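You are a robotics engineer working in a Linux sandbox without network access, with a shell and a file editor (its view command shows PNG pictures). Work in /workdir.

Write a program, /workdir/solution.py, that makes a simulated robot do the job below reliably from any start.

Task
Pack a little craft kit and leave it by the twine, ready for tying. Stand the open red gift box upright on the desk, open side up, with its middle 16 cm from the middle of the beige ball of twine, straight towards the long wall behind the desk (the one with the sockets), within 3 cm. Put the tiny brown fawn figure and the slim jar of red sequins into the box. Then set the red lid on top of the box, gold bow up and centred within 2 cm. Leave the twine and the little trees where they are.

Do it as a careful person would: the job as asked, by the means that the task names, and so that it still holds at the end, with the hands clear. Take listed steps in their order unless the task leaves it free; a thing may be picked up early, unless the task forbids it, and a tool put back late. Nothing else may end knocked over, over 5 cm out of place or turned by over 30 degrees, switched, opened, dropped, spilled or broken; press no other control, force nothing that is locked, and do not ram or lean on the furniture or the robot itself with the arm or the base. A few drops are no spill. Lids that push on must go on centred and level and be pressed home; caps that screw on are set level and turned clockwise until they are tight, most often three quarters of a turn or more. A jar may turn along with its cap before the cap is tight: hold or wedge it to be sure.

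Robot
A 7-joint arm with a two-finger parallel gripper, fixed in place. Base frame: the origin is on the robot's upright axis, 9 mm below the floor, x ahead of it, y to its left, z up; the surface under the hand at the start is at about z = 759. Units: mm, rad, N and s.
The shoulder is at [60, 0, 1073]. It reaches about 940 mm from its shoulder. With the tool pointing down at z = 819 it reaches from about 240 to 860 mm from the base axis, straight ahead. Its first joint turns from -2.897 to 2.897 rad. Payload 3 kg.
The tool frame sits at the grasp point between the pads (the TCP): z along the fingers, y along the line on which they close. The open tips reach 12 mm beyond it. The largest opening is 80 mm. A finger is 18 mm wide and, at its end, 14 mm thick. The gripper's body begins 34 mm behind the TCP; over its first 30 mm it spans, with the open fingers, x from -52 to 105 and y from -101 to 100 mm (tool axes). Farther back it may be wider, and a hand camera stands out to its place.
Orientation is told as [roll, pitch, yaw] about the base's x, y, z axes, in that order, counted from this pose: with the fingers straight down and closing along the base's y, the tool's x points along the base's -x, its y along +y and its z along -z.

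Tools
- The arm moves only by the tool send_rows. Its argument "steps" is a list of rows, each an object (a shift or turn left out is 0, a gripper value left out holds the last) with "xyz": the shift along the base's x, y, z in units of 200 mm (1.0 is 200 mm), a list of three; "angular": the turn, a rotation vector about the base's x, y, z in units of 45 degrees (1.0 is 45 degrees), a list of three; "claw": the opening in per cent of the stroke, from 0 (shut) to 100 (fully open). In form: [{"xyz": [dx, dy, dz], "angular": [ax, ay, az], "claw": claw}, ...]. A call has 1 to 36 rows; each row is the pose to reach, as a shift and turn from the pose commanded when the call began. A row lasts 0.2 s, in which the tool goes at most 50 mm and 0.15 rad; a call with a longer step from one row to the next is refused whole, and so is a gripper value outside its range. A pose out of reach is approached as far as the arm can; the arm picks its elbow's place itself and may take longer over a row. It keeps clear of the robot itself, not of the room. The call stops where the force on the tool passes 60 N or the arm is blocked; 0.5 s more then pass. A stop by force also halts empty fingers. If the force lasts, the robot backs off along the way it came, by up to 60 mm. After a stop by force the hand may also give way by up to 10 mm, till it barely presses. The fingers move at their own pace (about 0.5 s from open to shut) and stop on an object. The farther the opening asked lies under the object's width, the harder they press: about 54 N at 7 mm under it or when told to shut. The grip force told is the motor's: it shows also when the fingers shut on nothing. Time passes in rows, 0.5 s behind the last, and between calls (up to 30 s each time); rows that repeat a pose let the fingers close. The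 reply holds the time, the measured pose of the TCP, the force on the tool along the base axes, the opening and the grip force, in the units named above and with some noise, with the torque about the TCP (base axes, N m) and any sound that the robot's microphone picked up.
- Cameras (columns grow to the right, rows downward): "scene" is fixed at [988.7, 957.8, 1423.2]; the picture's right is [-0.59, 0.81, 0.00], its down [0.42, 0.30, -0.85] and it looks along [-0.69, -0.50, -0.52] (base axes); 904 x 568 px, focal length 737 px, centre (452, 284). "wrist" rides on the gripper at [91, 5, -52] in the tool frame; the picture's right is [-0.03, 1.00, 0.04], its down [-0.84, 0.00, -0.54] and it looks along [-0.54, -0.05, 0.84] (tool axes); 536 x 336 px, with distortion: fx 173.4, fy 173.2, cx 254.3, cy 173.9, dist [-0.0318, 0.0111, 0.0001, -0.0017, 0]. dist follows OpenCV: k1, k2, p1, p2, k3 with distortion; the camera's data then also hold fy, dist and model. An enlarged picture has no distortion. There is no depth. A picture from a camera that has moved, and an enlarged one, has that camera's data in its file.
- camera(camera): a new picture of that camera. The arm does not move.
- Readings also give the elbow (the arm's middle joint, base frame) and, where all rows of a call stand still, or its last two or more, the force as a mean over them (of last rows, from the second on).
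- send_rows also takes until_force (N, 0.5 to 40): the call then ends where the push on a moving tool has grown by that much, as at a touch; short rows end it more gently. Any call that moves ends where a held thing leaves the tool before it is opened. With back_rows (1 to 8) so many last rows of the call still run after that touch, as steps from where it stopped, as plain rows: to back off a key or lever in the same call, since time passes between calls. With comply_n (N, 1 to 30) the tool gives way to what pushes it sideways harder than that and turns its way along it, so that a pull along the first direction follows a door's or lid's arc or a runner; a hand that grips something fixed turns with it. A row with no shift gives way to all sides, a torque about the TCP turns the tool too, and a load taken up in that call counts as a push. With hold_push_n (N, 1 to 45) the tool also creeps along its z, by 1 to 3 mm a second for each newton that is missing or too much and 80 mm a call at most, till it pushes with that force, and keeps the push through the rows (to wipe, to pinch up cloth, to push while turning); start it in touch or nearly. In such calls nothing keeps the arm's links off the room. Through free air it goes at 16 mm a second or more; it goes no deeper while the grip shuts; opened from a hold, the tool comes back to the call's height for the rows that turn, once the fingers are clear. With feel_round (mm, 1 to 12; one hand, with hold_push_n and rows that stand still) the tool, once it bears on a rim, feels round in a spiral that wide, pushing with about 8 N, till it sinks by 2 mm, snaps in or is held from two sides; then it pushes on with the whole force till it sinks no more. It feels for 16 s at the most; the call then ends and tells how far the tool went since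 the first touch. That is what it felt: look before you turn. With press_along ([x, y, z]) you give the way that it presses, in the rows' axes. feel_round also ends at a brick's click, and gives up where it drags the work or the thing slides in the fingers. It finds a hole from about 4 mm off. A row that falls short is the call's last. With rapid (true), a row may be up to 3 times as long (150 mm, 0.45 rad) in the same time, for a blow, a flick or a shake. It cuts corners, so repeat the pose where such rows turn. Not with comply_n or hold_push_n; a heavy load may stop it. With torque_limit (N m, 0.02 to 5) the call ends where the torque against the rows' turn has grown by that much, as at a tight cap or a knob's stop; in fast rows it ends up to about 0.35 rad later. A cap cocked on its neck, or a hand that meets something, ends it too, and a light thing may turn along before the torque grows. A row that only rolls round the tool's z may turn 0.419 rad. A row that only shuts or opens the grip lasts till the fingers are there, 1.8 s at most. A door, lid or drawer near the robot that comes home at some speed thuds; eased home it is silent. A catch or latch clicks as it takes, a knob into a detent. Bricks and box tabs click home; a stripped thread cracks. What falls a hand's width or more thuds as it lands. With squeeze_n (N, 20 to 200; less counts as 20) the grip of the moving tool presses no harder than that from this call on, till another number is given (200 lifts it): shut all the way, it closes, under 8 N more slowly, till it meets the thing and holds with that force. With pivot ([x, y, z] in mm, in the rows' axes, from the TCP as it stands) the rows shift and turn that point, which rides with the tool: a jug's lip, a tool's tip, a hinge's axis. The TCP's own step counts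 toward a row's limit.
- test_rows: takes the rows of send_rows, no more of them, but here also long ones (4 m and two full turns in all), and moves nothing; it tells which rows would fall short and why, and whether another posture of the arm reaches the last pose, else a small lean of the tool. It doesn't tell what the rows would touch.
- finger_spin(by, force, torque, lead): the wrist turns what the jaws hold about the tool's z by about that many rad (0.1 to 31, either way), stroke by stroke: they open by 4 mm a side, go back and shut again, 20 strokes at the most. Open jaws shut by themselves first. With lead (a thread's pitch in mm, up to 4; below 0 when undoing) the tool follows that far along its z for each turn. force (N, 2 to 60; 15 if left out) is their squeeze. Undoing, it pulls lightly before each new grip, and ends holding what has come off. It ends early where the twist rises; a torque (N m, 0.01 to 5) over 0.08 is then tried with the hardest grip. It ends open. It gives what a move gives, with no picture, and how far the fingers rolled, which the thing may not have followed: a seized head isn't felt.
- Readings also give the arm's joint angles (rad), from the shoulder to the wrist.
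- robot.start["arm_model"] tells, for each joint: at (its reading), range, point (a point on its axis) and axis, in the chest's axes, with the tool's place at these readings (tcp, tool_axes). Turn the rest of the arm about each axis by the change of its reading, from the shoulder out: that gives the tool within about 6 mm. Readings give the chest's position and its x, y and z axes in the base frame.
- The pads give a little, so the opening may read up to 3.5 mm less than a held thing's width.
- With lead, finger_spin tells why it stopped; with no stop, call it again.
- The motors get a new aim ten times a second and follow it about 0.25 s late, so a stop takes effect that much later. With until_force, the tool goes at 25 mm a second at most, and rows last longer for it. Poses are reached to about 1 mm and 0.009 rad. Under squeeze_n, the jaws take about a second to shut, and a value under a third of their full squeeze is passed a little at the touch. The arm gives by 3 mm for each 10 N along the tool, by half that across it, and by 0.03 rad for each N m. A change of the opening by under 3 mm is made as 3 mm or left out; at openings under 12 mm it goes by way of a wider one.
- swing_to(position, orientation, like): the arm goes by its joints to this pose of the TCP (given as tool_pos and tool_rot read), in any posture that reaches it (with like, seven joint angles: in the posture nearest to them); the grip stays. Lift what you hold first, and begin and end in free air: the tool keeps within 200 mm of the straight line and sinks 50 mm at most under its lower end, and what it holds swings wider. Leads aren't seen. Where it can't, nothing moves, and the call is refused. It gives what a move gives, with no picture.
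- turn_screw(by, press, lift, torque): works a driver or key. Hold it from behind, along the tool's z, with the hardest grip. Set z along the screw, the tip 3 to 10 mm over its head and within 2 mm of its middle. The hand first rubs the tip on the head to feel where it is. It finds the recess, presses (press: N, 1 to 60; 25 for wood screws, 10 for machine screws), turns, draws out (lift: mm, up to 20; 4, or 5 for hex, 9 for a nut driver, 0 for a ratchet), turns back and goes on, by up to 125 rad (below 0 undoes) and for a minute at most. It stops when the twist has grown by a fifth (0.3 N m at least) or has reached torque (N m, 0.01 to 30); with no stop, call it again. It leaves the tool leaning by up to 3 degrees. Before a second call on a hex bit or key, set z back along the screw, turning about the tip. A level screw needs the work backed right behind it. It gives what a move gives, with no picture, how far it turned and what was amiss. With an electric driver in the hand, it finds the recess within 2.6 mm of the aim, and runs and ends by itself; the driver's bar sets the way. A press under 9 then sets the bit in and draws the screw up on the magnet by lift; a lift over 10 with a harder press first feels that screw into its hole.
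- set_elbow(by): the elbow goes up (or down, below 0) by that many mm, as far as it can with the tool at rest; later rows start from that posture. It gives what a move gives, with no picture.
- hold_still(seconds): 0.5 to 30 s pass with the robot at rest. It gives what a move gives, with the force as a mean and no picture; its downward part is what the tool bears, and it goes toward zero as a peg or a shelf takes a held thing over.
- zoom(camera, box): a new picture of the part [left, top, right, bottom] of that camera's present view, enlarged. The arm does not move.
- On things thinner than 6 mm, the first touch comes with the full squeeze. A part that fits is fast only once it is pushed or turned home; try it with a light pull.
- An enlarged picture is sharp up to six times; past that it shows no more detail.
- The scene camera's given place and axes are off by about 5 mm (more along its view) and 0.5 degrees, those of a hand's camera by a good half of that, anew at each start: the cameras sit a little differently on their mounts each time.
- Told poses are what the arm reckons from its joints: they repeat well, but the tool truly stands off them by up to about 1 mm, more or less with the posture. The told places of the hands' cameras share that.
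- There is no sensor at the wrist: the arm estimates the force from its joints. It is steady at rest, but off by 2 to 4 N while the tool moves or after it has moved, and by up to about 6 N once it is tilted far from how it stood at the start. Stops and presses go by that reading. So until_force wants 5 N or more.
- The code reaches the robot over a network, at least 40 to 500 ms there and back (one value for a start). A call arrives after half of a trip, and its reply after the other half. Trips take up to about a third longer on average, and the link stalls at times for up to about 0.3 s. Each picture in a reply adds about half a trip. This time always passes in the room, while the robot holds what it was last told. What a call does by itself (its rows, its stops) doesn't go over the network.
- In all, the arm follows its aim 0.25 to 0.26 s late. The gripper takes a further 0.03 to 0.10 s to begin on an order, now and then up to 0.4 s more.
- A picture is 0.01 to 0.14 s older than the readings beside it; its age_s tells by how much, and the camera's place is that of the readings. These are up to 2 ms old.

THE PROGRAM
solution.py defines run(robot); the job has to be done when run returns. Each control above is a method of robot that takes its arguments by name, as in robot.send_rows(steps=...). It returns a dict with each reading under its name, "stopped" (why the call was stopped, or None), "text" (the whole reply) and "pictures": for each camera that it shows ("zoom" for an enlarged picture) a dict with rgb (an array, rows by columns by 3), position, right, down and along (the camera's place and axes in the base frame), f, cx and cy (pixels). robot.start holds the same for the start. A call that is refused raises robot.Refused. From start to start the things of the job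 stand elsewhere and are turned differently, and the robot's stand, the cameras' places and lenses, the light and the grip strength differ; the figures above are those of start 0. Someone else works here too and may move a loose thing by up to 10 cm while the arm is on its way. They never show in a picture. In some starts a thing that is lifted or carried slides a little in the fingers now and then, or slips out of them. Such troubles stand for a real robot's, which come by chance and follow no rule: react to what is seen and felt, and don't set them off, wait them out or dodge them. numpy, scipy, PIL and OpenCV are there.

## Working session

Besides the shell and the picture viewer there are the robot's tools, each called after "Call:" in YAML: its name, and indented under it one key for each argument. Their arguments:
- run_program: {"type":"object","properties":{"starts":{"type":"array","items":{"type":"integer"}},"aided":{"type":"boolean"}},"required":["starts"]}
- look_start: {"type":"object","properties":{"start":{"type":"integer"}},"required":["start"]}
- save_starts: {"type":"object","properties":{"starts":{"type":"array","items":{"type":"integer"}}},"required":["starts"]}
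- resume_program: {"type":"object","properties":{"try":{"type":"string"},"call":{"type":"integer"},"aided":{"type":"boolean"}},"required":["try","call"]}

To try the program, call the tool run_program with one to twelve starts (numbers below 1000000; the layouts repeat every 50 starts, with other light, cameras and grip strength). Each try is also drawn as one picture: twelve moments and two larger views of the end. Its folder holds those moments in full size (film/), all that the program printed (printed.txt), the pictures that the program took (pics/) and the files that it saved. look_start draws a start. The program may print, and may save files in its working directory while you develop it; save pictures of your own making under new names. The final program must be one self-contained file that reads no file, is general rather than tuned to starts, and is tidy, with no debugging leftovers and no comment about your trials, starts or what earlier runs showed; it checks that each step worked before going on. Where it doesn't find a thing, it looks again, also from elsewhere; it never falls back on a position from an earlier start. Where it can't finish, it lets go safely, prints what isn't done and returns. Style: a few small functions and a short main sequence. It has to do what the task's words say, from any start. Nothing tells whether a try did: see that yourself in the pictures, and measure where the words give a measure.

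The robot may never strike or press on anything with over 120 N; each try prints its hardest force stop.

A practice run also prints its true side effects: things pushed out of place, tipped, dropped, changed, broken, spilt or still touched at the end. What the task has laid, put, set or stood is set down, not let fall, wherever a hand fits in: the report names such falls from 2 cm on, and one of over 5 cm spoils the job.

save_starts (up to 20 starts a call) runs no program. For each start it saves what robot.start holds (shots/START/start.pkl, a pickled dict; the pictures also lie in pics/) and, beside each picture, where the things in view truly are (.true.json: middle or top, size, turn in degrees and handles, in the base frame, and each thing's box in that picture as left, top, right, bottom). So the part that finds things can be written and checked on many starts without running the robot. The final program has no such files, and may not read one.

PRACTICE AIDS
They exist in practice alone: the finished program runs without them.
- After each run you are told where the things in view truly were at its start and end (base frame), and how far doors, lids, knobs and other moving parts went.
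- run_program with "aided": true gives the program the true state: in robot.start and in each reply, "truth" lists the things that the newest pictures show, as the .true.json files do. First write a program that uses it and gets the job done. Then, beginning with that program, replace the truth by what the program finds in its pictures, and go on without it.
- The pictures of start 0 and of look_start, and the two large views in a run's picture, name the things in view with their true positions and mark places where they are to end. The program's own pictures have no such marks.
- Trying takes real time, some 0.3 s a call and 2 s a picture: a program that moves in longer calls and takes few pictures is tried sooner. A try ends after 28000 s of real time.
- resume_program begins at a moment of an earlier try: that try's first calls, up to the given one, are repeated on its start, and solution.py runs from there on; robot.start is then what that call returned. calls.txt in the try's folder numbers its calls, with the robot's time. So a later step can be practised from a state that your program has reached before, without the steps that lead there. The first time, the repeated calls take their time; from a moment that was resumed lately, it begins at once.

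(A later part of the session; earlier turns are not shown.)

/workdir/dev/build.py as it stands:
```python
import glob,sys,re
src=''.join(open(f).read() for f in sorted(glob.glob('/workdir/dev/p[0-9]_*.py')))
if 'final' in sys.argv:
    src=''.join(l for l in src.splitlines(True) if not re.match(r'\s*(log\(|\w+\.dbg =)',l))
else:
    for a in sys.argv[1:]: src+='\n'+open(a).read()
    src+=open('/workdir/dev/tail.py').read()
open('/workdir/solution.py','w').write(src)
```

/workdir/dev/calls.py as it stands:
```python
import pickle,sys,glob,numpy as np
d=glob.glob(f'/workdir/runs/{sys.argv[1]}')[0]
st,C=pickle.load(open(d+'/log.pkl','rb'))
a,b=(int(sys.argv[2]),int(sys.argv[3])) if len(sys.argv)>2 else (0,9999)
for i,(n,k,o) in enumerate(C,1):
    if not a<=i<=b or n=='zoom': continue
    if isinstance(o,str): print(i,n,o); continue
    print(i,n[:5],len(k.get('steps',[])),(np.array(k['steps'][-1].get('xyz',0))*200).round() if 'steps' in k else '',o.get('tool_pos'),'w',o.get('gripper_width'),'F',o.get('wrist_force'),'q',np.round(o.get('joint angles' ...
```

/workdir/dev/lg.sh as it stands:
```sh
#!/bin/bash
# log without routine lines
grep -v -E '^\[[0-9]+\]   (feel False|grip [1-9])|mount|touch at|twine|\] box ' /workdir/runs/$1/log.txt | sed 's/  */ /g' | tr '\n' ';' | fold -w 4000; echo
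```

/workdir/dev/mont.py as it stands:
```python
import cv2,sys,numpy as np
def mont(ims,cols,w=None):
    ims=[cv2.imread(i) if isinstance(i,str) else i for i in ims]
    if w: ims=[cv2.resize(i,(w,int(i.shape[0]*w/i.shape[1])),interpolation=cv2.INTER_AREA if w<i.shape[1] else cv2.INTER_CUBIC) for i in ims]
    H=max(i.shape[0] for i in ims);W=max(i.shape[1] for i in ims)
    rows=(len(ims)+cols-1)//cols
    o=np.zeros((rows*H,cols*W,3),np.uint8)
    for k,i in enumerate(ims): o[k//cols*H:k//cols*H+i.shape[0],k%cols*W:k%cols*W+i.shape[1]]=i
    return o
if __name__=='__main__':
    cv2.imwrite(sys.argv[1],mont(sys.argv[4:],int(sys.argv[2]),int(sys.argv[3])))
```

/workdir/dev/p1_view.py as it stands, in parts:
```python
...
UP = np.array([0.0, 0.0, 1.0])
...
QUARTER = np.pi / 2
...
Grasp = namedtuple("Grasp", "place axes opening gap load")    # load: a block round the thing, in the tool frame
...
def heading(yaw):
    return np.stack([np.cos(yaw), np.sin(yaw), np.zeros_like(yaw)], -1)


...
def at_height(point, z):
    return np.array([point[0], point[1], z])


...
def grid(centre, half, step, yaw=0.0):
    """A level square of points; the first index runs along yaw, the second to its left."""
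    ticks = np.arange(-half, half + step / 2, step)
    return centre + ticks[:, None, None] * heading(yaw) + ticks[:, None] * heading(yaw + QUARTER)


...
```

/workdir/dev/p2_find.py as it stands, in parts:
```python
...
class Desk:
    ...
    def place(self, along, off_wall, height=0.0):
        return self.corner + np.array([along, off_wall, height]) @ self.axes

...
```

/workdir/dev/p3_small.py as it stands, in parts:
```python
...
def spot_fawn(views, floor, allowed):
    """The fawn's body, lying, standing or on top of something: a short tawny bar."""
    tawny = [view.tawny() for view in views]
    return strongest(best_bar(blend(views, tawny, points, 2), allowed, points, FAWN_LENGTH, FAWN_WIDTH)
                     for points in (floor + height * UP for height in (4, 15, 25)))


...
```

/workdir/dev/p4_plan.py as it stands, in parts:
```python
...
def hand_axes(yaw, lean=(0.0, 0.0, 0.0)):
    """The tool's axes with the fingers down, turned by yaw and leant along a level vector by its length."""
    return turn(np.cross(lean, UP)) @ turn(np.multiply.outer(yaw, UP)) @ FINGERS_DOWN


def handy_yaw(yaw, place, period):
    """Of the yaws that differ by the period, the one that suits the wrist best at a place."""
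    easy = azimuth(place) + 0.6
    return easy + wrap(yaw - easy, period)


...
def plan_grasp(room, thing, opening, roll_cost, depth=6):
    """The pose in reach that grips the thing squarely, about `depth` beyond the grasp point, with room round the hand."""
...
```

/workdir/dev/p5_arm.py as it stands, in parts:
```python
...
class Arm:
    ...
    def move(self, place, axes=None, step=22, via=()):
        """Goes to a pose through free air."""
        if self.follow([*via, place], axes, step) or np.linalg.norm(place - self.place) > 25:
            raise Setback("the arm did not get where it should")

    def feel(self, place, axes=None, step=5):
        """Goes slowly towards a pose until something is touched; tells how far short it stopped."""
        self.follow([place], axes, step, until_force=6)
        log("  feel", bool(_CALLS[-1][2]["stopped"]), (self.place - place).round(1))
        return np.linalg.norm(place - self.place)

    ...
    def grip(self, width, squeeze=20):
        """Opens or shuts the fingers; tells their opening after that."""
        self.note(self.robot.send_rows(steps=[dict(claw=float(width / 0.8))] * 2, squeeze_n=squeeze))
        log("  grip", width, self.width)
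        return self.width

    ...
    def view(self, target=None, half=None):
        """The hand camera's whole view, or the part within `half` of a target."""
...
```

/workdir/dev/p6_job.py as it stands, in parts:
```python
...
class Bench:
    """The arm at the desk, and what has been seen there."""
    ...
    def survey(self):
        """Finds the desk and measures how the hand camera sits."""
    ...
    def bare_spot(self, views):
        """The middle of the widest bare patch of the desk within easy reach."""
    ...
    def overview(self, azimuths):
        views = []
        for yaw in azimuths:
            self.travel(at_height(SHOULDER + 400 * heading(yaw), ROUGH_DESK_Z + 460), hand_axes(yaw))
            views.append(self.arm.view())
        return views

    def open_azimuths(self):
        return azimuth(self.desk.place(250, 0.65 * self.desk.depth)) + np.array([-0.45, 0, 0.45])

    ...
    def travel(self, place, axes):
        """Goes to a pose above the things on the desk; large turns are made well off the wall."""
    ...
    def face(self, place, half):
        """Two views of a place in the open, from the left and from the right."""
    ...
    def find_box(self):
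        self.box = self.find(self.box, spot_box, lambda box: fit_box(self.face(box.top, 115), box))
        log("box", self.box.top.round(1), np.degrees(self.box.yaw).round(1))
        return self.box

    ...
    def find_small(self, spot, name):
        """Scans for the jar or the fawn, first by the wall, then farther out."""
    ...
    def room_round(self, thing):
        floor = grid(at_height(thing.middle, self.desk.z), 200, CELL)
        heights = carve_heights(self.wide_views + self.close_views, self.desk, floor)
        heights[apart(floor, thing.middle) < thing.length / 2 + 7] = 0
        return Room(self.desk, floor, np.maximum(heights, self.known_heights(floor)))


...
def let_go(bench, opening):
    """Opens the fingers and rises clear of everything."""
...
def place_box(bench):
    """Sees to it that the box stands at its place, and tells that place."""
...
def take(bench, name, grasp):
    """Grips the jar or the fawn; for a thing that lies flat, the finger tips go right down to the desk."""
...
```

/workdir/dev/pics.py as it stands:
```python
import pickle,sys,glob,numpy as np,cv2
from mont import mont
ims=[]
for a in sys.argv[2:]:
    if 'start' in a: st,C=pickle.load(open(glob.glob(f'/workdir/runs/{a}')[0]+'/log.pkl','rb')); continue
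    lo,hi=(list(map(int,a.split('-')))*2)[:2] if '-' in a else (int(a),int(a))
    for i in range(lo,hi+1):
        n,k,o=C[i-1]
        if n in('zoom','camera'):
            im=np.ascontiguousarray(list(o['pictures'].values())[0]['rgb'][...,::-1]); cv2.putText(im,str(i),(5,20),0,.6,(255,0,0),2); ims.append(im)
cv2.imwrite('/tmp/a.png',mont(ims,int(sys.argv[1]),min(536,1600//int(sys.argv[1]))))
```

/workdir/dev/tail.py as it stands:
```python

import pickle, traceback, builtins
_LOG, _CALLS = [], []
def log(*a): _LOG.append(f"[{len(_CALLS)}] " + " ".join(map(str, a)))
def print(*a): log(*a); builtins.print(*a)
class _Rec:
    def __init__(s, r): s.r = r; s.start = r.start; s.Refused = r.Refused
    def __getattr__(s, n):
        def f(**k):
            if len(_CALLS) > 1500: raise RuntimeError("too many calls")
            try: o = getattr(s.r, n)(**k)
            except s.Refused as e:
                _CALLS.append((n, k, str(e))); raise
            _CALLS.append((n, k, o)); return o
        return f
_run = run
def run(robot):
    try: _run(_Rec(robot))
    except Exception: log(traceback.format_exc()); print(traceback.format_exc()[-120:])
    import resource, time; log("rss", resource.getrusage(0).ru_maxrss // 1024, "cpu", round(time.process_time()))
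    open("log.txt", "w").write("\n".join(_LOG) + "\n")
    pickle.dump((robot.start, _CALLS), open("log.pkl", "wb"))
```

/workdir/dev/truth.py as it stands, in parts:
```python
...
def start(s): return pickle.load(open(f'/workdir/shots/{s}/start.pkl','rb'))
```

Call:
run_program:
  starts: [0,3,5,7,10,15]

```text
start 0: the program ran to its end; ended at 633 s after 377 calls; force stops 0; side effects: none; picture: runs/029_start0/film.png
truly, at the start (base frame, mm): gift box middle [376.0, 376.0, 807.0], turned -132.0 degrees; craft desk top [803.0, 998.0, 759.0], turned 38.0 degrees; fawn figurine middle [98.0, 830.0, 773.0], turned 177.0 degrees; sequin jar middle [230.0, 869.0, 797.0], turned 49.0 degrees; box lid middle [672.0, 264.0, 785.0], turned 156.0 degrees; ball of twine middle [550.0, 394.0, 794.0], turned 38.0 degrees
truly, at the end (base frame, mm): gift box middle [460.0, 518.0, 807.0], turned -142.0 degrees; craft desk top [803.0, 998.0, 759.0], turned 38.0 degrees; box lid middle [460.0, 518.0, 856.0], turned -142.0 degrees; ball of twine middle [550.0, 394.0, 794.0], turned 38.0 degrees; pine pick middle [415.0, 640.0, 776.0], turned 49.0 degrees; pine pick middle [355.0, 618.0, 775.0], turned 38.0 degrees; white pom-pom middle [278.0, 529.0, 764.0], turned 38.0 degrees; white pom-pom middle [272.0, 521.0, 764.0], turned 38.0 degrees; pine pick middle [395.0, 698.0, 777.0], turned 38.0 degrees; white pom-pom middle [266.0, 514.0, 764.0], turned 38.0 degrees; white pom-pom middle [269.0, 533.0, 763.0], turned 38.0 degrees; glitter snowflake middle [444.0, 712.0, 762.0], turned -147.0 degrees; white pom-pom middle [264.0, 526.0, 763.0], turned 38.0 degrees; white pom-pom middle [260.0, 506.0, 764.0], turned 38.0 degrees; pine pick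 middle [313.0, 646.0, 777.0], turned 38.0 degrees; neon yellow pom-pom middle [264.0, 542.0, 764.0], turned 38.0 degrees
Setback: the jar did not go into the box.
Setback: the fingers missed the fawn.
The kit is packed.

start 3: the program ran to its end; ended at 387 s after 248 calls; force stops 0; side effects: none; picture: runs/029_start3/film.png
truly, at the start (base frame, mm): gift box middle [499.0, 50.0, 800.0], turned -87.0 degrees; fawn figurine middle [348.0, 546.0, 766.0], turned 11.0 degrees; sequin jar middle [625.0, 571.0, 790.0], turned 14.0 degrees; box lid middle [529.0, -175.0, 778.0], turned -51.0 degrees
truly, at the end (base frame, mm): gift box middle [713.0, 160.0, 800.0], turned -89.0 degrees; craft desk top [1166.0, 332.0, 752.0], turned 1.0 degrees; box lid middle [713.0, 161.0, 849.0], turned 1.0 degrees; ball of twine middle [711.0, 5.0, 789.0], turned 1.0 degrees; white glue pot middle [911.0, 126.0, 775.0], turned 1.0 degrees; glitter snowflake middle [771.0, 284.0, 753.0], turned 32.0 degrees; pine pick middle [629.0, 290.0, 769.0], turned 1.0 degrees; glitter snowflake middle [707.0, 319.0, 754.0], turned 176.0 degrees; pine pick middle [660.0, 337.0, 769.0], turned 1.0 degrees; pine pick middle [580.0, 298.0, 769.0], turned 1.0 degrees; sponge middle [897.0, 273.0, 768.0]; glitter snowflake middle [705.0, 354.0, 755.0], turned -30.0 degrees; glitter snowflake middle [806.0, 348.0, 753.0], turned -168.0 degrees; pine pick middle [603.0, 354.0, 768.0], turned 1.0 degrees; glitter snowflake middle [703.0, 379.0, 755.0], turned 3.0 degrees; pine pick middle [563.0, 345.0, 769.0], turned 1.0 degrees
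The kit is packed.

start 5: the program ran to its end; ended at 420 s after 249 calls; force stops 0; side effects: none; picture: runs/029_start5/film.png
truly, at the start (base frame, mm): gift box middle [540.0, 162.0, 795.0], turned -92.0 degrees; craft desk top [1202.0, 389.0, 747.0], turned 3.0 degrees; fawn figurine middle [369.0, 502.0, 761.0], turned 58.0 degrees; sequin jar middle [634.0, 617.0, 785.0], turned -14.0 degrees; box lid middle [562.0, -13.0, 773.0], turned 17.0 degrees; dark green pom-pom middle [436.0, 347.0, 752.0], turned 3.0 degrees; white pom-pom middle [430.0, 316.0, 752.0], turned 3.0 degrees; light green pom-pom middle [436.0, 334.0, 752.0], turned 3.0 degrees; wired craft berry middle [421.0, 415.0, 752.0], turned 82.0 degrees; white pom-pom middle [442.0, 310.0, 752.0], turned 3.0 degrees; wired craft berry middle [418.0, 442.0, 752.0], turned 52.0 degrees; white pom-pom middle [435.0, 291.0, 752.0], turned 3.0 degrees; wired craft berry middle [430.0, 432.0, 752.0], turned 77.0 degrees; neon yellow pom-pom middle [454.0, 333.0, 752.0], turned 3.0 degrees; white pom-pom middle [454.0, 323.0, 752.0], turned 3.0 degrees; pom-pom zip bag middle [459.0, 349.0, 751.0]
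truly, at the end (base frame, mm): gift box middle [793.0, 248.0, 795.0], turned -88.0 degrees; craft desk top [1202.0, 389.0, 747.0], turned 3.0 degrees; box lid middle [794.0, 248.0, 844.0], turned 2.0 degrees; ball of twine middle [797.0, 96.0, 783.0], turned 3.0 degrees; white glue pot middle [908.0, 211.0, 770.0], turned -35.0 degrees; glitter snowflake middle [743.0, 363.0, 750.0], turned 178.0 degrees; pine pick middle [666.0, 332.0, 764.0], turned 3.0 degrees; glitter snowflake middle [821.0, 383.0, 750.0], turned -42.0 degrees; pine pick middle [696.0, 380.0, 764.0], turned 3.0 degrees; sponge middle [922.0, 376.0, 763.0]; glitter snowflake middle [784.0, 403.0, 751.0], turned 172.0 degrees; glitter snowflake middle [741.0, 398.0, 750.0], turned -28.0 degrees; pine pick middle [617.0, 338.0, 764.0], turned 3.0 degrees; glitter snowflake middle [738.0, 423.0, 750.0], turned 4.0 degrees; glitter snowflake middle [785.0, 433.0, 752.0], turned -29.0 degrees; pine pick middle [639.0, 396.0, 763.0], turned 3.0 degrees
The kit is packed.

start 7: the program ran to its end; ended at 1014 s after 648 calls; force stops 0; side effects: fawn on the floor; picture: runs/029_start7/film.png
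truly, at the start (base frame, mm): gift box middle [399.0, 390.0, 806.0], turned 141.0 degrees; craft desk top [692.0, 1012.0, 757.0], turned 44.0 degrees; sequin jar middle [135.0, 815.0, 795.0], turned 59.0 degrees; box lid middle [537.0, 216.0, 783.0], turned 167.0 degrees; ball of twine middle [548.0, 418.0, 792.0], turned 44.0 degrees; white pom-pom middle [182.0, 431.0, 762.0], turned 44.0 degrees; white pom-pom middle [189.0, 441.0, 762.0], turned 44.0 degrees; white pom-pom middle [194.0, 449.0, 762.0], turned 44.0 degrees; white pom-pom middle [200.0, 457.0, 762.0], turned 44.0 degrees; white pom-pom middle [205.0, 465.0, 762.0], turned 44.0 degrees; white pom-pom middle [179.0, 441.0, 762.0], turned 44.0 degrees; white pom-pom middle [184.0, 449.0, 762.0], turned 44.0 degrees; white pom-pom middle [210.0, 473.0, 762.0], turned 44.0 degrees; white pom-pom middle [190.0, 458.0, 762.0], turned 44.0 degrees; white pom-pom middle [215.0, 481.0, 762.0], turned 44.0 degrees; white pom-pom middle [195.0, 466.0, 762.0], turned 44.0 degrees
truly, at the end (base frame, mm): gift box middle [435.0, 531.0, 806.0], turned 134.0 degrees; craft desk top [692.0, 1012.0, 757.0], turned 44.0 degrees; sequin jar middle [414.0, 565.0, 799.0], turned 78.0 degrees; box lid middle [537.0, 216.0, 783.0], turned 167.0 degrees; ball of twine middle [548.0, 418.0, 792.0], turned 44.0 degrees; sequin jar cap middle [414.0, 565.0, 834.0], turned 78.0 degrees; white glue pot middle [646.0, 688.0, 780.0], turned 44.0 degrees; pine pick middle [328.0, 615.0, 774.0], turned 44.0 degrees; pine pick middle [287.0, 587.0, 774.0], turned 44.0 degrees; glitter snowflake middle [365.0, 689.0, 760.0], turned -141.0 degrees; pine pick middle [319.0, 670.0, 775.0], turned 44.0 degrees; white pom-pom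 middle [220.0, 490.0, 762.0], turned 44.0 degrees; white pom-pom middle [215.0, 481.0, 762.0], turned 44.0 degrees; white pom-pom middle [210.0, 473.0, 762.0], turned 44.0 degrees; white pom-pom middle [211.0, 493.0, 762.0], turned 44.0 degrees; white pom-pom middle [207.0, 485.0, 762.0], turned 44.0 degrees
Setback: a thing slipped out of the fingers.
Setback: the fawn was not found.
Setback: the fawn was not found.
Setback: the fawn was not found.
Setback: the fawn was not found.
Not done: put the fawn into the box; set the lid on the box.

start 10: the program ran to its end; ended at 426 s after 245 calls; force stops 0; side effects: none; picture: runs/029_start10/film.png
truly, at the start (base frame, mm): gift box middle [482.0, 82.0, 794.0], turned 4.0 degrees; craft desk top [1184.0, 333.0, 746.0], turned 4.0 degrees; fawn figurine middle [398.0, 539.0, 760.0], turned -89.0 degrees; sequin jar middle [625.0, 549.0, 784.0], turned 18.0 degrees; box lid middle [696.0, -185.0, 772.0], turned 165.0 degrees; white pom-pom middle [420.0, 214.0, 751.0], turned 4.0 degrees; white pom-pom middle [431.0, 217.0, 751.0], turned 4.0 degrees; white pom-pom middle [424.0, 224.0, 751.0], turned 4.0 degrees; white pom-pom middle [441.0, 220.0, 751.0], turned 4.0 degrees; white pom-pom middle [417.0, 230.0, 751.0], turned 4.0 degrees; white pom-pom middle [433.0, 227.0, 750.0], turned 4.0 degrees; white pom-pom middle [450.0, 223.0, 750.0], turned 4.0 degrees; white pom-pom middle [426.0, 233.0, 751.0], turned 4.0 degrees; white pom-pom middle [444.0, 230.0, 750.0], turned 4.0 degrees; white pom-pom middle [459.0, 226.0, 751.0], turned 4.0 degrees; white pom-pom middle [436.0, 235.0, 751.0], turned 4.0 degrees
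truly, at the end (base frame, mm): gift box middle [646.0, 136.0, 794.0], turned 4.0 degrees; craft desk top [1184.0, 333.0, 746.0], turned 4.0 degrees; box lid middle [647.0, 136.0, 842.0], turned -176.0 degrees; ball of twine middle [653.0, -17.0, 783.0], turned 4.0 degrees; pine pick middle [650.0, 261.0, 763.0], turned 4.0 degrees; pine pick middle [600.0, 266.0, 762.0], turned 4.0 degrees; glitter snowflake middle [771.0, 246.0, 747.0], turned 23.0 degrees; pine pick middle [678.0, 310.0, 763.0], turned 4.0 degrees; white pom-pom middle [487.0, 235.0, 751.0], turned 4.0 degrees; glitter snowflake middle [726.0, 294.0, 748.0], turned 179.0 degrees; white pom-pom middle [478.0, 231.0, 751.0], turned 4.0 degrees; pine pick middle [582.0, 312.0, 763.0], turned 4.0 degrees; white pom-pom middle [482.0, 243.0, 750.0], turned 4.0 degrees; white pom-pom middle [469.0, 228.0, 751.0], turned 5.0 degrees; pine pick middle [621.0, 324.0, 763.0], turned 4.0 degrees; white pom-pom middle [473.0, 240.0, 750.0], turned 4.0 degrees
The kit is packed.

start 15: the program ran to its end; ended at 970 s after 548 calls; force stops 0; side effects: none; picture: runs/029_start15/film.png
truly, at the start (base frame, mm): gift box middle [344.0, 502.0, 792.0], turned -39.0 degrees; craft desk top [656.0, 1086.0, 743.0], turned 46.0 degrees; fawn figurine middle [29.0, 902.0, 757.0], turned -134.0 degrees; sequin jar middle [76.0, 886.0, 781.0], turned 56.0 degrees; box lid middle [656.0, 391.0, 769.0], turned -113.0 degrees
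truly, at the end (base frame, mm): gift box middle [460.0, 727.0, 792.0], turned -44.0 degrees; craft desk top [656.0, 1086.0, 743.0], turned 46.0 degrees; fawn figurine middle [463.0, 701.0, 751.0], turned -120.0 degrees; sequin jar middle [429.0, 709.0, 785.0], turned -7.0 degrees; box lid middle [664.0, 491.0, 769.0], turned -117.0 degrees; ball of twine middle [575.0, 615.0, 779.0], turned 46.0 degrees; white glue pot middle [618.0, 760.0, 766.0], turned 46.0 degrees; sequin jar cap middle [429.0, 709.0, 821.0], turned -7.0 degrees; small wood slice middle [912.0, 697.0, 749.0], turned 46.0 degrees; sponge middle [497.0, 843.0, 760.0]; pine pick middle [322.0, 681.0, 761.0], turned 63.0 degrees; glitter snowflake middle [358.0, 758.0, 744.0], turned -143.0 degrees
Setback: the fingers missed the lid.
Setback: the lid was not found.
Setback: the lid was not found.
Setback: a thing slipped out of the fingers.
Setback: a thing slipped out of the fingers.
Not done: set the lid on the box.
```

```bash
cd /workdir/dev; ./lg.sh 029_start0 | cut -c1-1900; ./lg.sh 029_start7 | cut -c1-1100;  ./lg.sh 029_start15; python3 calls.py 029_start7 186 205
```

```text
[43] bare 176.70597047072292;[49] feel True [ 0.2 -0. 16.5];[65] grip 0 3.2;[69] feel True [ 0.1 -0.4 6.2];[121] cand 0.46 was 0.45 close 0.79 [321. 102. 75.] 0.0 29.0;[121] grasp gap 13.5 mid [0. 0. 6.] lean 27 roll 0.00 along 1.00;[121] release rise [0.] z [-0.23 0.39 -0.89] [ 10. 38. -25.];[121] lift 25;[128] grip 0 28.0;[131] rim [11 30 6 19];[132] Setback: the jar did not go into the box.;[145] gain [0 0];[189] cand 0.46 was 0.45 close 0.79 [321. 101. 75.] 0.0 29.0;[189] grasp gap 12.5 mid [-0. 0. 6.] lean 27 roll -0.00 along 1.00;[189] release rise [0.] z [ 0.36 0.29 -0.89] [-34. -6. -25.];[189] lift 25;[197] grip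 0 28.0;[202] rim [10 30 30 30];[203] feel True [ 0.5 -0.4 6.3];[210] gain [ 5 97];[254] cand 0.29 was 0.30 close 0.58 [192. 50. 15.] 0.0 21.0;[254] grasp gap 7.5 mid [ 0. -0. 10.] lean 21 roll -0.32 along 0.65;[254] release rise [43.4] z [-0. -0. -1.] [ 6. -1. -42.];[263] grip 0 0.0;[263] Setback: the fingers missed the fawn.;[311] cand 0.42 was 0.08 close 0.56 [178. 32. 15.] 166.0 21.0;[311] grasp gap 6.9 mid [-1. -0. 10.] lean 25 roll -0.31 along 0.45;[311] release rise [42.6] z [-0. -0. -1.] [ 2. -1. -43.];[320] grip 0 5.6;[325] rim [30 29 30 30];[328] grip 0 0.0;[337] gain [64 84];[341] lidfit 0.86 [672.83, 264.17, 788.05, -0.41, 0.03, -0.01];[341] lid [672.8 264.2 788. ] -23.4;[353] lidfit 0.85 [672.62, 263.92, 788.13, -0.41, 0.04, -0.0];[353] lid [672.6 263.9 788.1] -23.4;[353] lid plan 13.8 [ 0. 0. -1.] 1.08;[357] feel True [0.3 0.2 9.8];[359] grip 0 17.6;[364] held [-1.3 -1.5 1.2] -0.8 68.2;[370] feel True [0.3 0.5 7.7];[377] lidfit 0.85 [459.93, 517.57, 861.49, 0.69, -0.0, 0.05];[377] lid [459.9 517.6 861.5] 39.4;[377] closed [10.2 -1.4 5.5];[377] The kit is packed.;[377] rss 336 cpu 50;
[43] bare 93.40770846134703;[49] feel True [-0.6 -1. 18.9];[65] grip 0 3.0;[69] feel True [ 0.2 0.7 20.1];[121] cand 0.48 was 0.51 close 0.88 [315. 107. 75.] 0.0 29.0;[121] grasp gap 12.3 mid [ 0. -0. 6.] lean 14 roll -0.00 along 0.98;[121] release rise [0.] z [-0.13 0.21 -0.97] [ 9. 38. -25.];[121] lift 25;[129] grip 0 27.7;[132] rim [30 11 30 1];[133] feel True [0.8 0.6 5.3];[142] gain [490 646];[186] cand 0.20 was 0.23 close 0.58 [249. 26. 15.] 23.0 21.0;[186] grasp gap 5.6 mid [-2. -0. 9.] lean 23 roll 0.02 along 0.90;[186] release rise [44.1] z [ 0. -0. -1.] [ -0. -0. -41.];[186] lift 70;[194] grip 0 21.4;[195] Setback: a thing slipped out of the fingers.;[204] gain [0 0];[244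] cand 0.07 was 0.00 close 0.02 [267. 522. 4.] 126.0 21.0;[251] cand 0.06 was 0.06 close 0.05 [414. 162. 4.] 138.0 21.0;[257] cand 0.06 was 0.00 close 0.00 [351. 195. 25.] 57.0 21.0;[262] cand 0.04 was 0.00 close 0.01 [295. 426. 25.] 120.0 21.0;[266] cand 0.04 was 0.00 close 0.05 [302. 413. 4.] 120.0 21.0;[294] cand 0.09 was 0.12 close 0.26 [323. 638. 25.] 34.0 21.0;[298] cand 0.07 was 0.00 close 0.02 [173.
[43] bare 221.4158982548453;[49] feel True [ 0.5 0.3 19.6];[65] grip 0 3.0;[69] feel True [-0.6 0.6 7. ];[121] cand 0.48 was 0.47 close 0.92 [305. 81. 75.] 0.0 29.0;[121] grasp gap 13.2 mid [-0. 0. 6.] lean 30 roll -0.01 along 0.96;[121] release rise [1.4] z [ 0.36 0.35 -0.87] [-33. 7. -23.];[121] lift 25;[129] grip 0 27.4;[134] rim [ 4 26 30 12];[135] feel True [0. 0.3 4.6];[144] gain [ 26 128];[189] cand 0.12 was 0.12 close 0.53 [283. 36. 15.] 52.0 21.0;[189] grasp gap -18.0 mid [-6. -2. 12.] lean 41 roll 0.05 along 0.76;[189] roomy [162. 69. 15.] [10.5];[189] stroke [ 1.82 -0.12 0.81 -2.13 34. 60. ] [26.] [7.5 0. 0.9] tilt 18.0 to [224. 48. 15.];[197] grip 0 27.2;[211] rim [ 5 27 30 13];[221] gain [ 26 149];[259] cand 0.11 was 0.01 close 0.46 [262. 71. 4.] 34.0 21.0;[259] grasp gap -6.1 mid [ 1. -0. 11.] lean 24 roll -0.00 along 0.84;[259] roomy [155. 59. 4.] [6.1];[259] stroke [-4.37 -0.17 0.5 -2.45 34. 60. ] [31.4] [12. 0. 0.1] tilt 0.0 to [202. 65. 4.];[267] grip 0 27.2;[274] feel True [ 0.2 -0.3 3.1];[281] rim [ 5 27 30 12];[291] gain [ 19 128];[329] cand 0.11 was 0.00 close 0.43 [205. 66. 4.] 34.0 21.0;[329] grasp gap -5.0 mid [ 3. -1. 10.] lean 11 roll -0.03 along 1.00;[329] roomy [116. 85. 4.] [10.6];[329] stroke [ 2.45 -0.39 0.33 -2.13 34. 60. ] [35.6] [8. 0. 0.3] tilt 1.0 to [146. 78. 4.];[337] grip 0 27.2;[344] feel True [-0. 0.4 3.4];[351] rim [ 3 27 30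 13];[352] feel True [ 0.6 -1. 0.6];[361] gain [ 29 164];[399] cand 0.16 was 0.00 close 0.44 [147. 74. 4.] 34.0 21.0;[399] grasp gap 6.7 mid [ 1. -0. 10.] lean 4 roll -0.01 along 0.91;[399] release rise [55.6] z [ 0.04 -0. -1. ] [-14. -24. -41.];[399] lift 100;[407] feel True [ 0.2 -0.2 3.6];[408] grip 0 15.6;[411] rim [30 14 21 30];[414] grip 0 0.0;[423] gain [59 61];[428] lidfit 0.83 [656.08, 390.36, 771.21, 1.16, -0.06, 0.02];[428] lid [656.1 390.4 771.2] 66.6;[440] lidfit 0.85 [655.95, 390.22, 770.86, 1.16, -0.07, 0.02];[440] lid [656. 390.2 770.9] 66.7;[440] lid plan 8.5 [ 0.09 0.28 -0.96] -0.37;[444] Setback: the fingers missed the lid.;[452] lidfit 0.33 [638.52, 419.63, 723.14, 1.37, 1.23, -0.75];[452] refind the lid was not found;[462] lidfit 0.85 [662.43, 489.17, 771.15, 1.15, -0.06, 0.02];[462] lid [662.4 489.2 771.1] 65.7;[474] lidfit 0.85 [662.33, 489.06, 771.22, 1.15, -0.06, 0.02];[474] lid [662.3 489.1 771.2] 65.6;[474] lid plan 8.5 [ 0.09 0.28 -0.96] -0.35;[478] feel True [-0. -0.4 11.9];[480] grip 0 17.6;[483] Setback: the lid was not found.;[494] lidfit 0.85 [662.42, 488.72, 770.93, 1.15, -0.07, 0.02];[494] lid [662.4 488.7 770.9] 65.7;[506] lidfit 0.85 [661.88, 488.65, 771.38, 1.15, -0.07, 0.02];[506] lid [661.9 488.7 771.4] 65.8;[506] lid plan 8.5 [ 0.09 0.28 -0.96] -0.35;[510] feel True [ 0.2 -0.4 12. ];[512] grip 0 17.8;[515] Setback: the lid was not found.;[518] Setback: a thing slipped out of the fingers.;[526] lidfit 0.85 [663.12, 488.94, 769.9, -2.02, -0.05, 0.02];[526] lid [663.1 488.9 769.9] -115.5;[538] lidfit 0.85 [662.59, 488.77, 770.81, -2.02, -0.05, 0.02];[538] lid [662.6 488.8 770.8] -115.6;[538] lid plan 8.5 [ 0.1 0.28 -0.96] -0.33;[542] feel True [-0.1 -0.2 12.2];[544] grip 0 17.8;[545] Setback: a thing slipped out of the fingers.;[548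] Not done: set the lid on the box.;[548] rss 352 cpu 95;
187 send_ 6 [ 84. -85.  53.] [148.6, 657.3, 986.2] w 79.9 F [0.8, 0.9, 1.8] q [1.3, 0.3, 0.2, 2.1, 0.0, 0.2, -3.1] 
188 swing 0  [173.0, 681.6, 987.5] w 79.9 F [1.1, 1.1, -0.2] q [1.1, 0.4, 0.2, 1.8, 0.4, 0.8, -1.3] 
189 send_ 2 0 [172.9, 681.6, 987.5] w 33.7 F [0.6, 0.8, -0.4] q [1.1, 0.4, 0.2, 1.8, 0.4, 0.8, -1.3] 
190 send_ 9 [-121.  124.  -53.] [51.6, 805.6, 934.9] w 33.7 F [0.6, 0.9, 2.0] q [1.4, 0.9, 0.2, 1.2, 0.2, 0.9, -1.0] 
191 send_ 7 [-17.  18. -20.] [34.1, 823.0, 913.7] w 33.7 F [0.1, 0.2, 0.7] q [1.4, 1.0, 0.2, 1.1, 0.2, 0.9, -1.0] 
192 send_ 23 [   0.    0. -114.] [34.7, 823.8, 799.3] w 33.7 F [0.8, 0.4, 1.3] q [1.4, 1.2, 0.2, 1.0, 0.2, 0.7, -1.0] 
193 send_ 4 [ -0.  -0. -20.] [34.1, 823.3, 779.9] w 33.7 F [0.4, 0.1, 0.1] q [1.4, 1.2, 0.2, 1.0, 0.2, 0.7, -1.0] 
194 send_ 2 0 [34.2, 823.3, 780.3] w 21.4 F [0.6, 0.2, -0.1] q [1.4, 1.2, 0.2, 1.0, 0.2, 0.7, -1.0] 
195 send_ 16 [ 201. -148.  129.] [34.0, 823.6, 834.2] w 12.5 F [1.0, 0.1, 1.6] q [1.4, 1.1, 0.2, 1.0, 0.2, 0.8, -1.0] stopped in row 4: the held thing left the tool; th
196 send_ 2 0 [34.2, 823.5, 834.3] w 27.1 F [-0.1, 0.0, 1.5] q [1.4, 1.1, 0.2, 1.0, 0.2, 0.8, -1.0] 
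197 send_ 5 [  0.   0. 103.] [33.4, 823.2, 936.4] w 27.1 F [0.5, 0.5, -0.8] q [1.4, 0.9, 0.2, 1.1, 0.2, 0.9, -1.0] 
198 send_ 2 0 [33.2, 823.3, 936.9] w 79.9 F [0.5, 0.8, -0.5] q [1.4, 0.9, 0.2, 1.1, 0.2, 0.9, -1.0] 
199 send_ 10 [ 140. -142.   50.] [173.7, 680.7, 987.0] w 79.9 F [-0.2, 0.6, 0.5] q [1.1, 0.4, 0.3, 1.8, 0.4, 0.8, -1.3] 
200 swing 0  [430.6, 572.5, 987.2] w 79.9 F [0.2, -0.6, 0.3] q [1.0, 0.5, 0.0, 1.6, -0.0, 1.0, 0.0] 
201 send_ 1 [  0.  -0. -18.] [431.6, 571.8, 969.2] w 79.9 F [0.3, -0.3, 1.2] q [1.0, 0.5, 0.0, 1.6, -0.0, 1.0, 0.0] 
203 send_ 3 [ 42. -30.  -0.] [473.5, 541.9, 967.9] w 79.9 F [-0.5, -0.4, 0.8] q [0.9, 0.5, -0.0, 1.6, 0.0, 1.0, 0.0] 
205 send_ 5 [ 34. -79.  39.] [508.0, 462.8, 1006.9] w 79.9 F [-0.6, -0.7, -0.2] q [0.9, 0.3, -0.1, 1.8, 0.0, 1.0, 0.1] 
```

```bash
cd /workdir/dev; python3 calls.py 029_start0 128 138; python3 calls.py 029_start15 508 519; python3 calls.py 029_start15 542 546; python3 pics.py 3 029_start15 483 515 029_start0 364 254 311 029_start7 186; for d in ../runs/02[0-9]*; do echo -n "$(basename $d): "; grep -E "grip 0 |slipped" $d/log.txt 2>/dev/null | sed 's/.*grip 0 //; s/.*slipped.*/SLIP/' | tr '\n' ' '; echo; done
```

```text
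128 send_ 2 0 [230.5, 865.3, 839.8] w 28.0 F [-1.9, 1.1, -1.8] q [1.3, 1.3, 0.2, 0.7, -0.1, 0.7, -3.3] 
129 send_ 14 [ 123. -188.  129.] [353.7, 676.2, 968.6] w 28.0 F [-2.8, 0.7, -1.8] q [0.6, 0.6, 0.6, 1.8, -0.2, 0.4, -3.5] 
130 send_ 7 [  82. -125.   -6.] [429.2, 560.6, 963.4] w 28.0 F [-0.9, 0.9, -1.9] q [-0.2, 1.7, 1.8, 1.8, -1.5, 1.4, -3.6] 
132 send_ 26 [   7.   -9. -126.] [428.0, 559.9, 944.3] w 28.0 F [-1.6, 1.1, -2.0] q [-0.2, 1.7, 1.7, 1.8, -1.5, 1.3, -3.6] 
133 send_ 3 [ 0.  0. 36.] [427.5, 559.7, 979.8] w 28.0 F [-1.4, 1.3, -3.3] q [-0.2, 1.6, 1.7, 1.8, -1.4, 1.3, -3.6] 
134 swing 0  [307.9, 767.1, 988.7] w 28.0 F [-1.3, 0.0, -2.2] q [1.2, 0.7, 0.1, 1.4, 0.1, 0.6, -3.6] 
135 send_ 6 [-77.  98.  -9.] [230.9, 864.7, 980.8] w 28.0 F [-2.8, 0.3, -2.3] q [1.3, 1.1, 0.1, 0.8, 0.0, 0.8, -3.4] 
136 send_ 29 [  -0.    1. -141.] [229.7, 865.6, 840.0] w 28.0 F [-1.8, 0.6, 0.3] q [1.3, 1.3, 0.1, 0.7, -0.0, 0.7, -3.4] 
137 send_ 2 0 [230.3, 866.0, 839.1] w 41.6 F [-2.2, 0.9, -2.6] q [1.3, 1.3, 0.1, 0.6, -0.0, 0.7, -3.4] 
138 send_ 5 [  0.   0. 100.] [230.6, 865.8, 938.7] w 41.6 F [-3.1, -0.1, -2.4] q [1.3, 1.1, 0.1, 0.8, 0.0, 0.8, -3.4] 
508 send_ 2 [  0.  -0. -40.] [663.4, 490.9, 931.3] w 80.0 F [-0.5, 1.0, -0.6] q [0.6, 0.7, 0.1, 1.4, 0.1, 0.8, -0.7] 
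509 send_ 2 0 [663.2, 490.9, 931.3] w 39.8 F [-0.4, 0.8, -1.3] q [0.6, 0.7, 0.1, 1.4, 0.1, 0.8, -0.7] 
510 send_ 32 [  -0.    1. -158.] [663.0, 491.1, 785.1] w 39.8 F [0.4, -0.2, 0.2] q [0.6, 1.0, 0.1, 1.3, 0.1, 0.6, -0.7] stopped in row 32: the force on the tool changed b
511 send_ 1 [0. 0. 2.] [663.1, 491.3, 787.2] w 39.8 F [0.7, -1.0, -0.5] q [0.6, 1.0, 0.1, 1.3, 0.1, 0.6, -0.7] 
512 send_ 2 0 [663.0, 491.3, 786.8] w 17.8 F [1.4, -0.5, 0.2] q [0.6, 1.0, 0.1, 1.3, 0.1, 0.6, -0.7] 
513 send_ 6 [  0.   0. 130.] [662.4, 491.5, 917.1] w 17.8 F [1.7, -2.0, 1.2] q [0.5, 0.8, 0.2, 1.4, 0.1, 0.7, -0.7] 
514 send_ 4 [0. 0. 0.] [662.9, 492.1, 917.0] w 17.8 F [2.1, 0.0, -0.8] q [0.7, 0.7, 0.0, 1.5, 0.1, 0.6, -0.3] 
516 send_ 1 [ 0.  0. 10.] [662.9, 491.7, 926.5] w 17.8 F [-0.9, -0.6, -0.1] q [0.7, 0.7, 0.0, 1.5, 0.1, 0.7, -0.3] 
517 send_ 4 [ 0. -0.  0.] [663.1, 491.0, 926.8] w 17.8 F [0.8, -0.1, -1.2] q [0.5, 0.8, 0.2, 1.4, 0.1, 0.7, -0.7] 
518 send_ 29 [  -0.    0. -140.] [663.2, 491.4, 862.5] w 7.6 F [0.8, -0.6, 0.2] q [0.5, 0.9, 0.2, 1.4, 0.1, 0.6, -0.7] stopped in row 14: the held thing left the tool; t
519 send_ 2 0 [663.2, 491.4, 862.4] w 22.0 F [1.0, -0.4, 0.4] q [0.5, 0.9, 0.2, 1.4, 0.1, 0.6, -0.7] 
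542 send_ 32 [  -0.    1. -158.] [663.5, 491.4, 785.3] w 40.0 F [1.1, -0.4, -0.6] q [0.6, 1.0, 0.1, 1.3, 0.1, 0.6, -0.7] stopped in row 32: the force on the tool changed b
543 send_ 1 [0. 0. 2.] [663.4, 491.5, 787.2] w 40.0 F [1.0, -0.3, -1.6] q [0.6, 1.0, 0.1, 1.4, 0.1, 0.5, -0.7] 
544 send_ 2 0 [663.2, 491.3, 786.7] w 17.8 F [0.9, 0.0, -1.4] q [0.6, 1.0, 0.1, 1.4, 0.1, 0.5, -0.7] 
545 send_ 6 [  0.   0. 130.] [663.3, 491.7, 860.8] w 0.0 F [-0.1, 1.1, 1.5] q [0.6, 0.9, 0.1, 1.4, 0.1, 0.6, -0.7] stopped in row 4: the held thing left the tool; th
546 send_ 2 0 [663.1, 491.5, 860.6] w 14.0 F [-1.3, 0.6, 0.3] q [0.6, 0.9, 0.1, 1.4, 0.1, 0.6, -0.7] 
020_start2: 2.9 17.8 17.8 2.9 17.8 17.8 17.8 2.9 17.8 17.8 17.8 17.8 17.8 
021_start1: 3.0 27.5 5.5 17.5 
021_start2: 2.9 27.8 6.2 17.8 
021_start4: 3.0 27.8 23.1 17.6 
021_start5: 3.0 27.6 
021_start6: 3.1 27.3 6.2 17.7 
021_start7: 3.0 SLIP 3.0 28.1 19.1 SLIP 
022_start13: 3.1 27.5 
022_start14: 3.0 27.7 17.5 SLIP 
022_start15: 3.0 
022_start8: 3.0 27.6 
023_start5: 3.0 5.8 16.1 0.0 0.0 0.0 0.0 0.0 0.0 0.0 0.0 0.0 4.0 0.0 0.0 20.7 17.7 
024_start2: 2.9 
025_start2: 2.9 6.5 0.0 15.4 5.5 20.2 2.9 11.5 16.8 0.0 24.5 2.9 21.8 19.2 21.4 15.6 
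026_start13: 3.1 27.9 27.9 6.1 0.0 17.7 
026_start15: 3.0 27.6 28.8 27.4 SLIP 
026_start8: 3.0 27.6 27.6 SLIP 27.4 8.8 2.2 1.6 1.6 1.6 18.4 18.4 
027_start15: 3.0 27.6 27.6 
027_start8: 3.0 27.6 27.6 27.4 27.4 19.0 0.0 0.0 17.6 
028_start10: 
028_start11: 3.0 27.9 6.1 6.1 6.0 27.9 
028_start12: 
028_start16: 2.9 27.3 5.8 5.5 23.5 27.3 
028_start17: 3.0 27.4 5.3 5.7 0.0 27.4 
028_start9: 2.9 27.4 6.0 0.0 0.0 27.4 
029_start0: 3.2 28.0 28.0 0.0 5.6 0.0 17.6 
029_start10: 3.1 27.7 6.2 0.0 17.6 
029_start15: 3.0 27.4 27.2 27.2 27.2 15.6 0.0 17.6 17.8 SLIP 17.8 SLIP 
029_start3: 3.0 27.3 6.2 0.0 17.8 
029_start5: 3.0 27.4 5.7 0.0 17.6 
029_start7: 3.0 27.7 21.4 SLIP 
```

View /tmp/a.png

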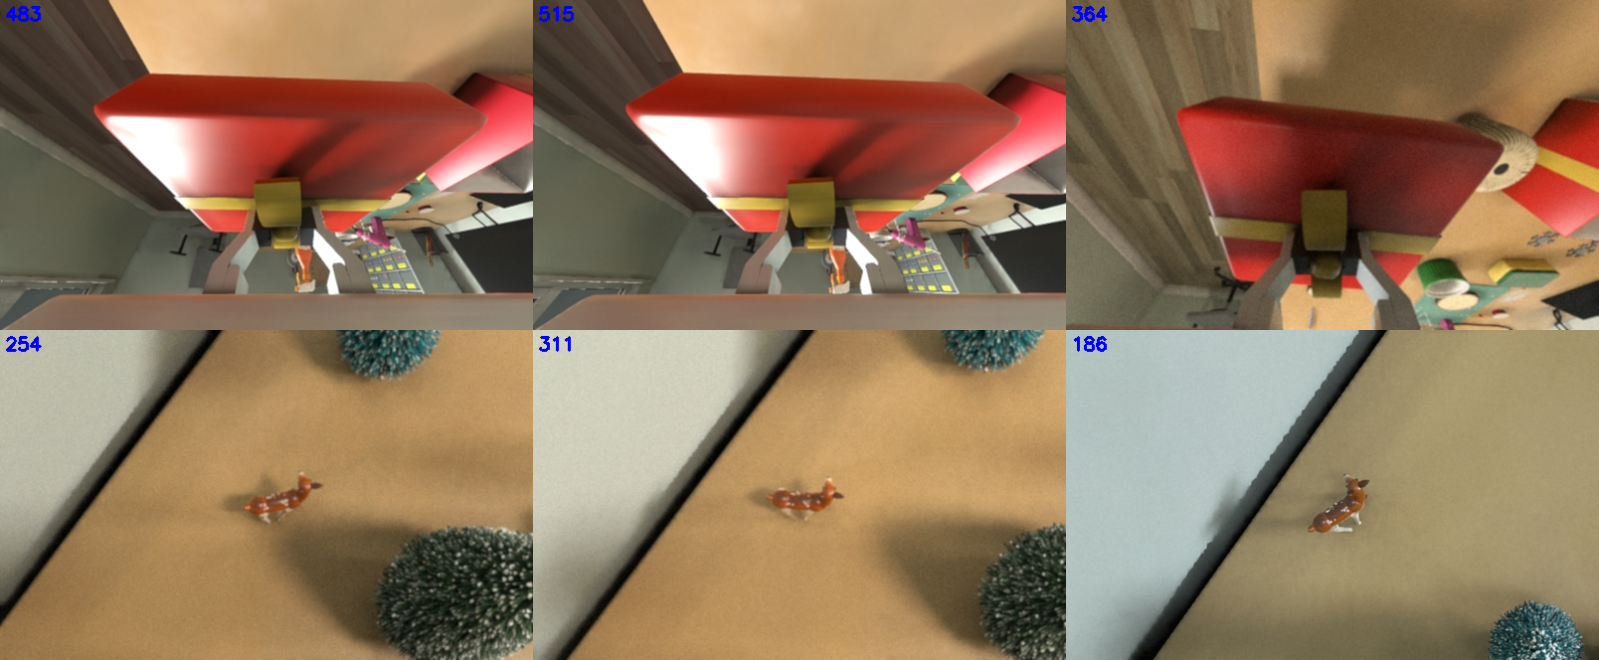

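```bash
cd /workdir/dev; cat > x4.py <<'E'
def run(robot):
    b=Bench(robot); b.survey(); home=at_height(b.find_box().top,b.desk.z); place_box(b); arm=b.arm; d=b.desk
    home=b.bare_spot(b.overview(b.open_azimuths()))
    f=b.find_small(spot_fawn,'fawn'); g=plan_grasp(b.room_round(f),f,34,12); take(b,'fawn',g)
    p=at_height(home,g.place[2]); arm.move(g.place+135*UP); b.travel(p+130*UP,g.axes); arm.move(p+10*UP); arm.feel(p-1*UP); let_go(b,34)
    k=int(robot.start['tool_pos'][0]*10)%2*2-1
    for depth,psi in [(0,0),(0,15),(0,-15),(0,28),(0,-28),(4,0),(4,15),(4,-15),(4,28),(4,-28),(8,0),(8,15),(8,-15),(8,28),(8,-28)]:
        W=[]; psi*=k
        try:
            V=b.face(home,60); q,f=spot_fawn(V,grid(home,40,0.7),True); h=f.middle[2]-d.z
            if h<10 or q<0.3: print('down',round(q,2)); return
            home=at_height(f.middle,d.z)
            yaw=handy_yaw(f.yaw+QUARTER+np.radians(psi),home,np.pi); ax=hand_axes(yaw,-0.3*heading(yaw))
            g=Grasp(f.middle-ax@[0,0,depth+1],ax,34,5,0)
            b.travel(g.place+140*UP,ax); arm.grip(34); arm.feel(g.place+20*UP,ax); arm.feel(g.place,ax)
            arm.take('fawn'); p=arm.place; W=[arm.width]; arm.view(arm.place+4*ax[:,2],25)
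            arm.move(p+14*UP); arm.view(arm.place+4*ax[:,2],25); log('pic')
            for j in range(5):
                arm.move(p+14*UP+(j%2)*np.array([0,60,0])); W.append(arm.width)
            arm.feel(p); x='ok'
        except Setback as e: x=str(e)[-12:]
        print(depth,psi,W[0],W[-1],len(W),x,end='; ')
        let_go(b,34)
E
python3 build.py x4.py
```

```text
(no output)
```

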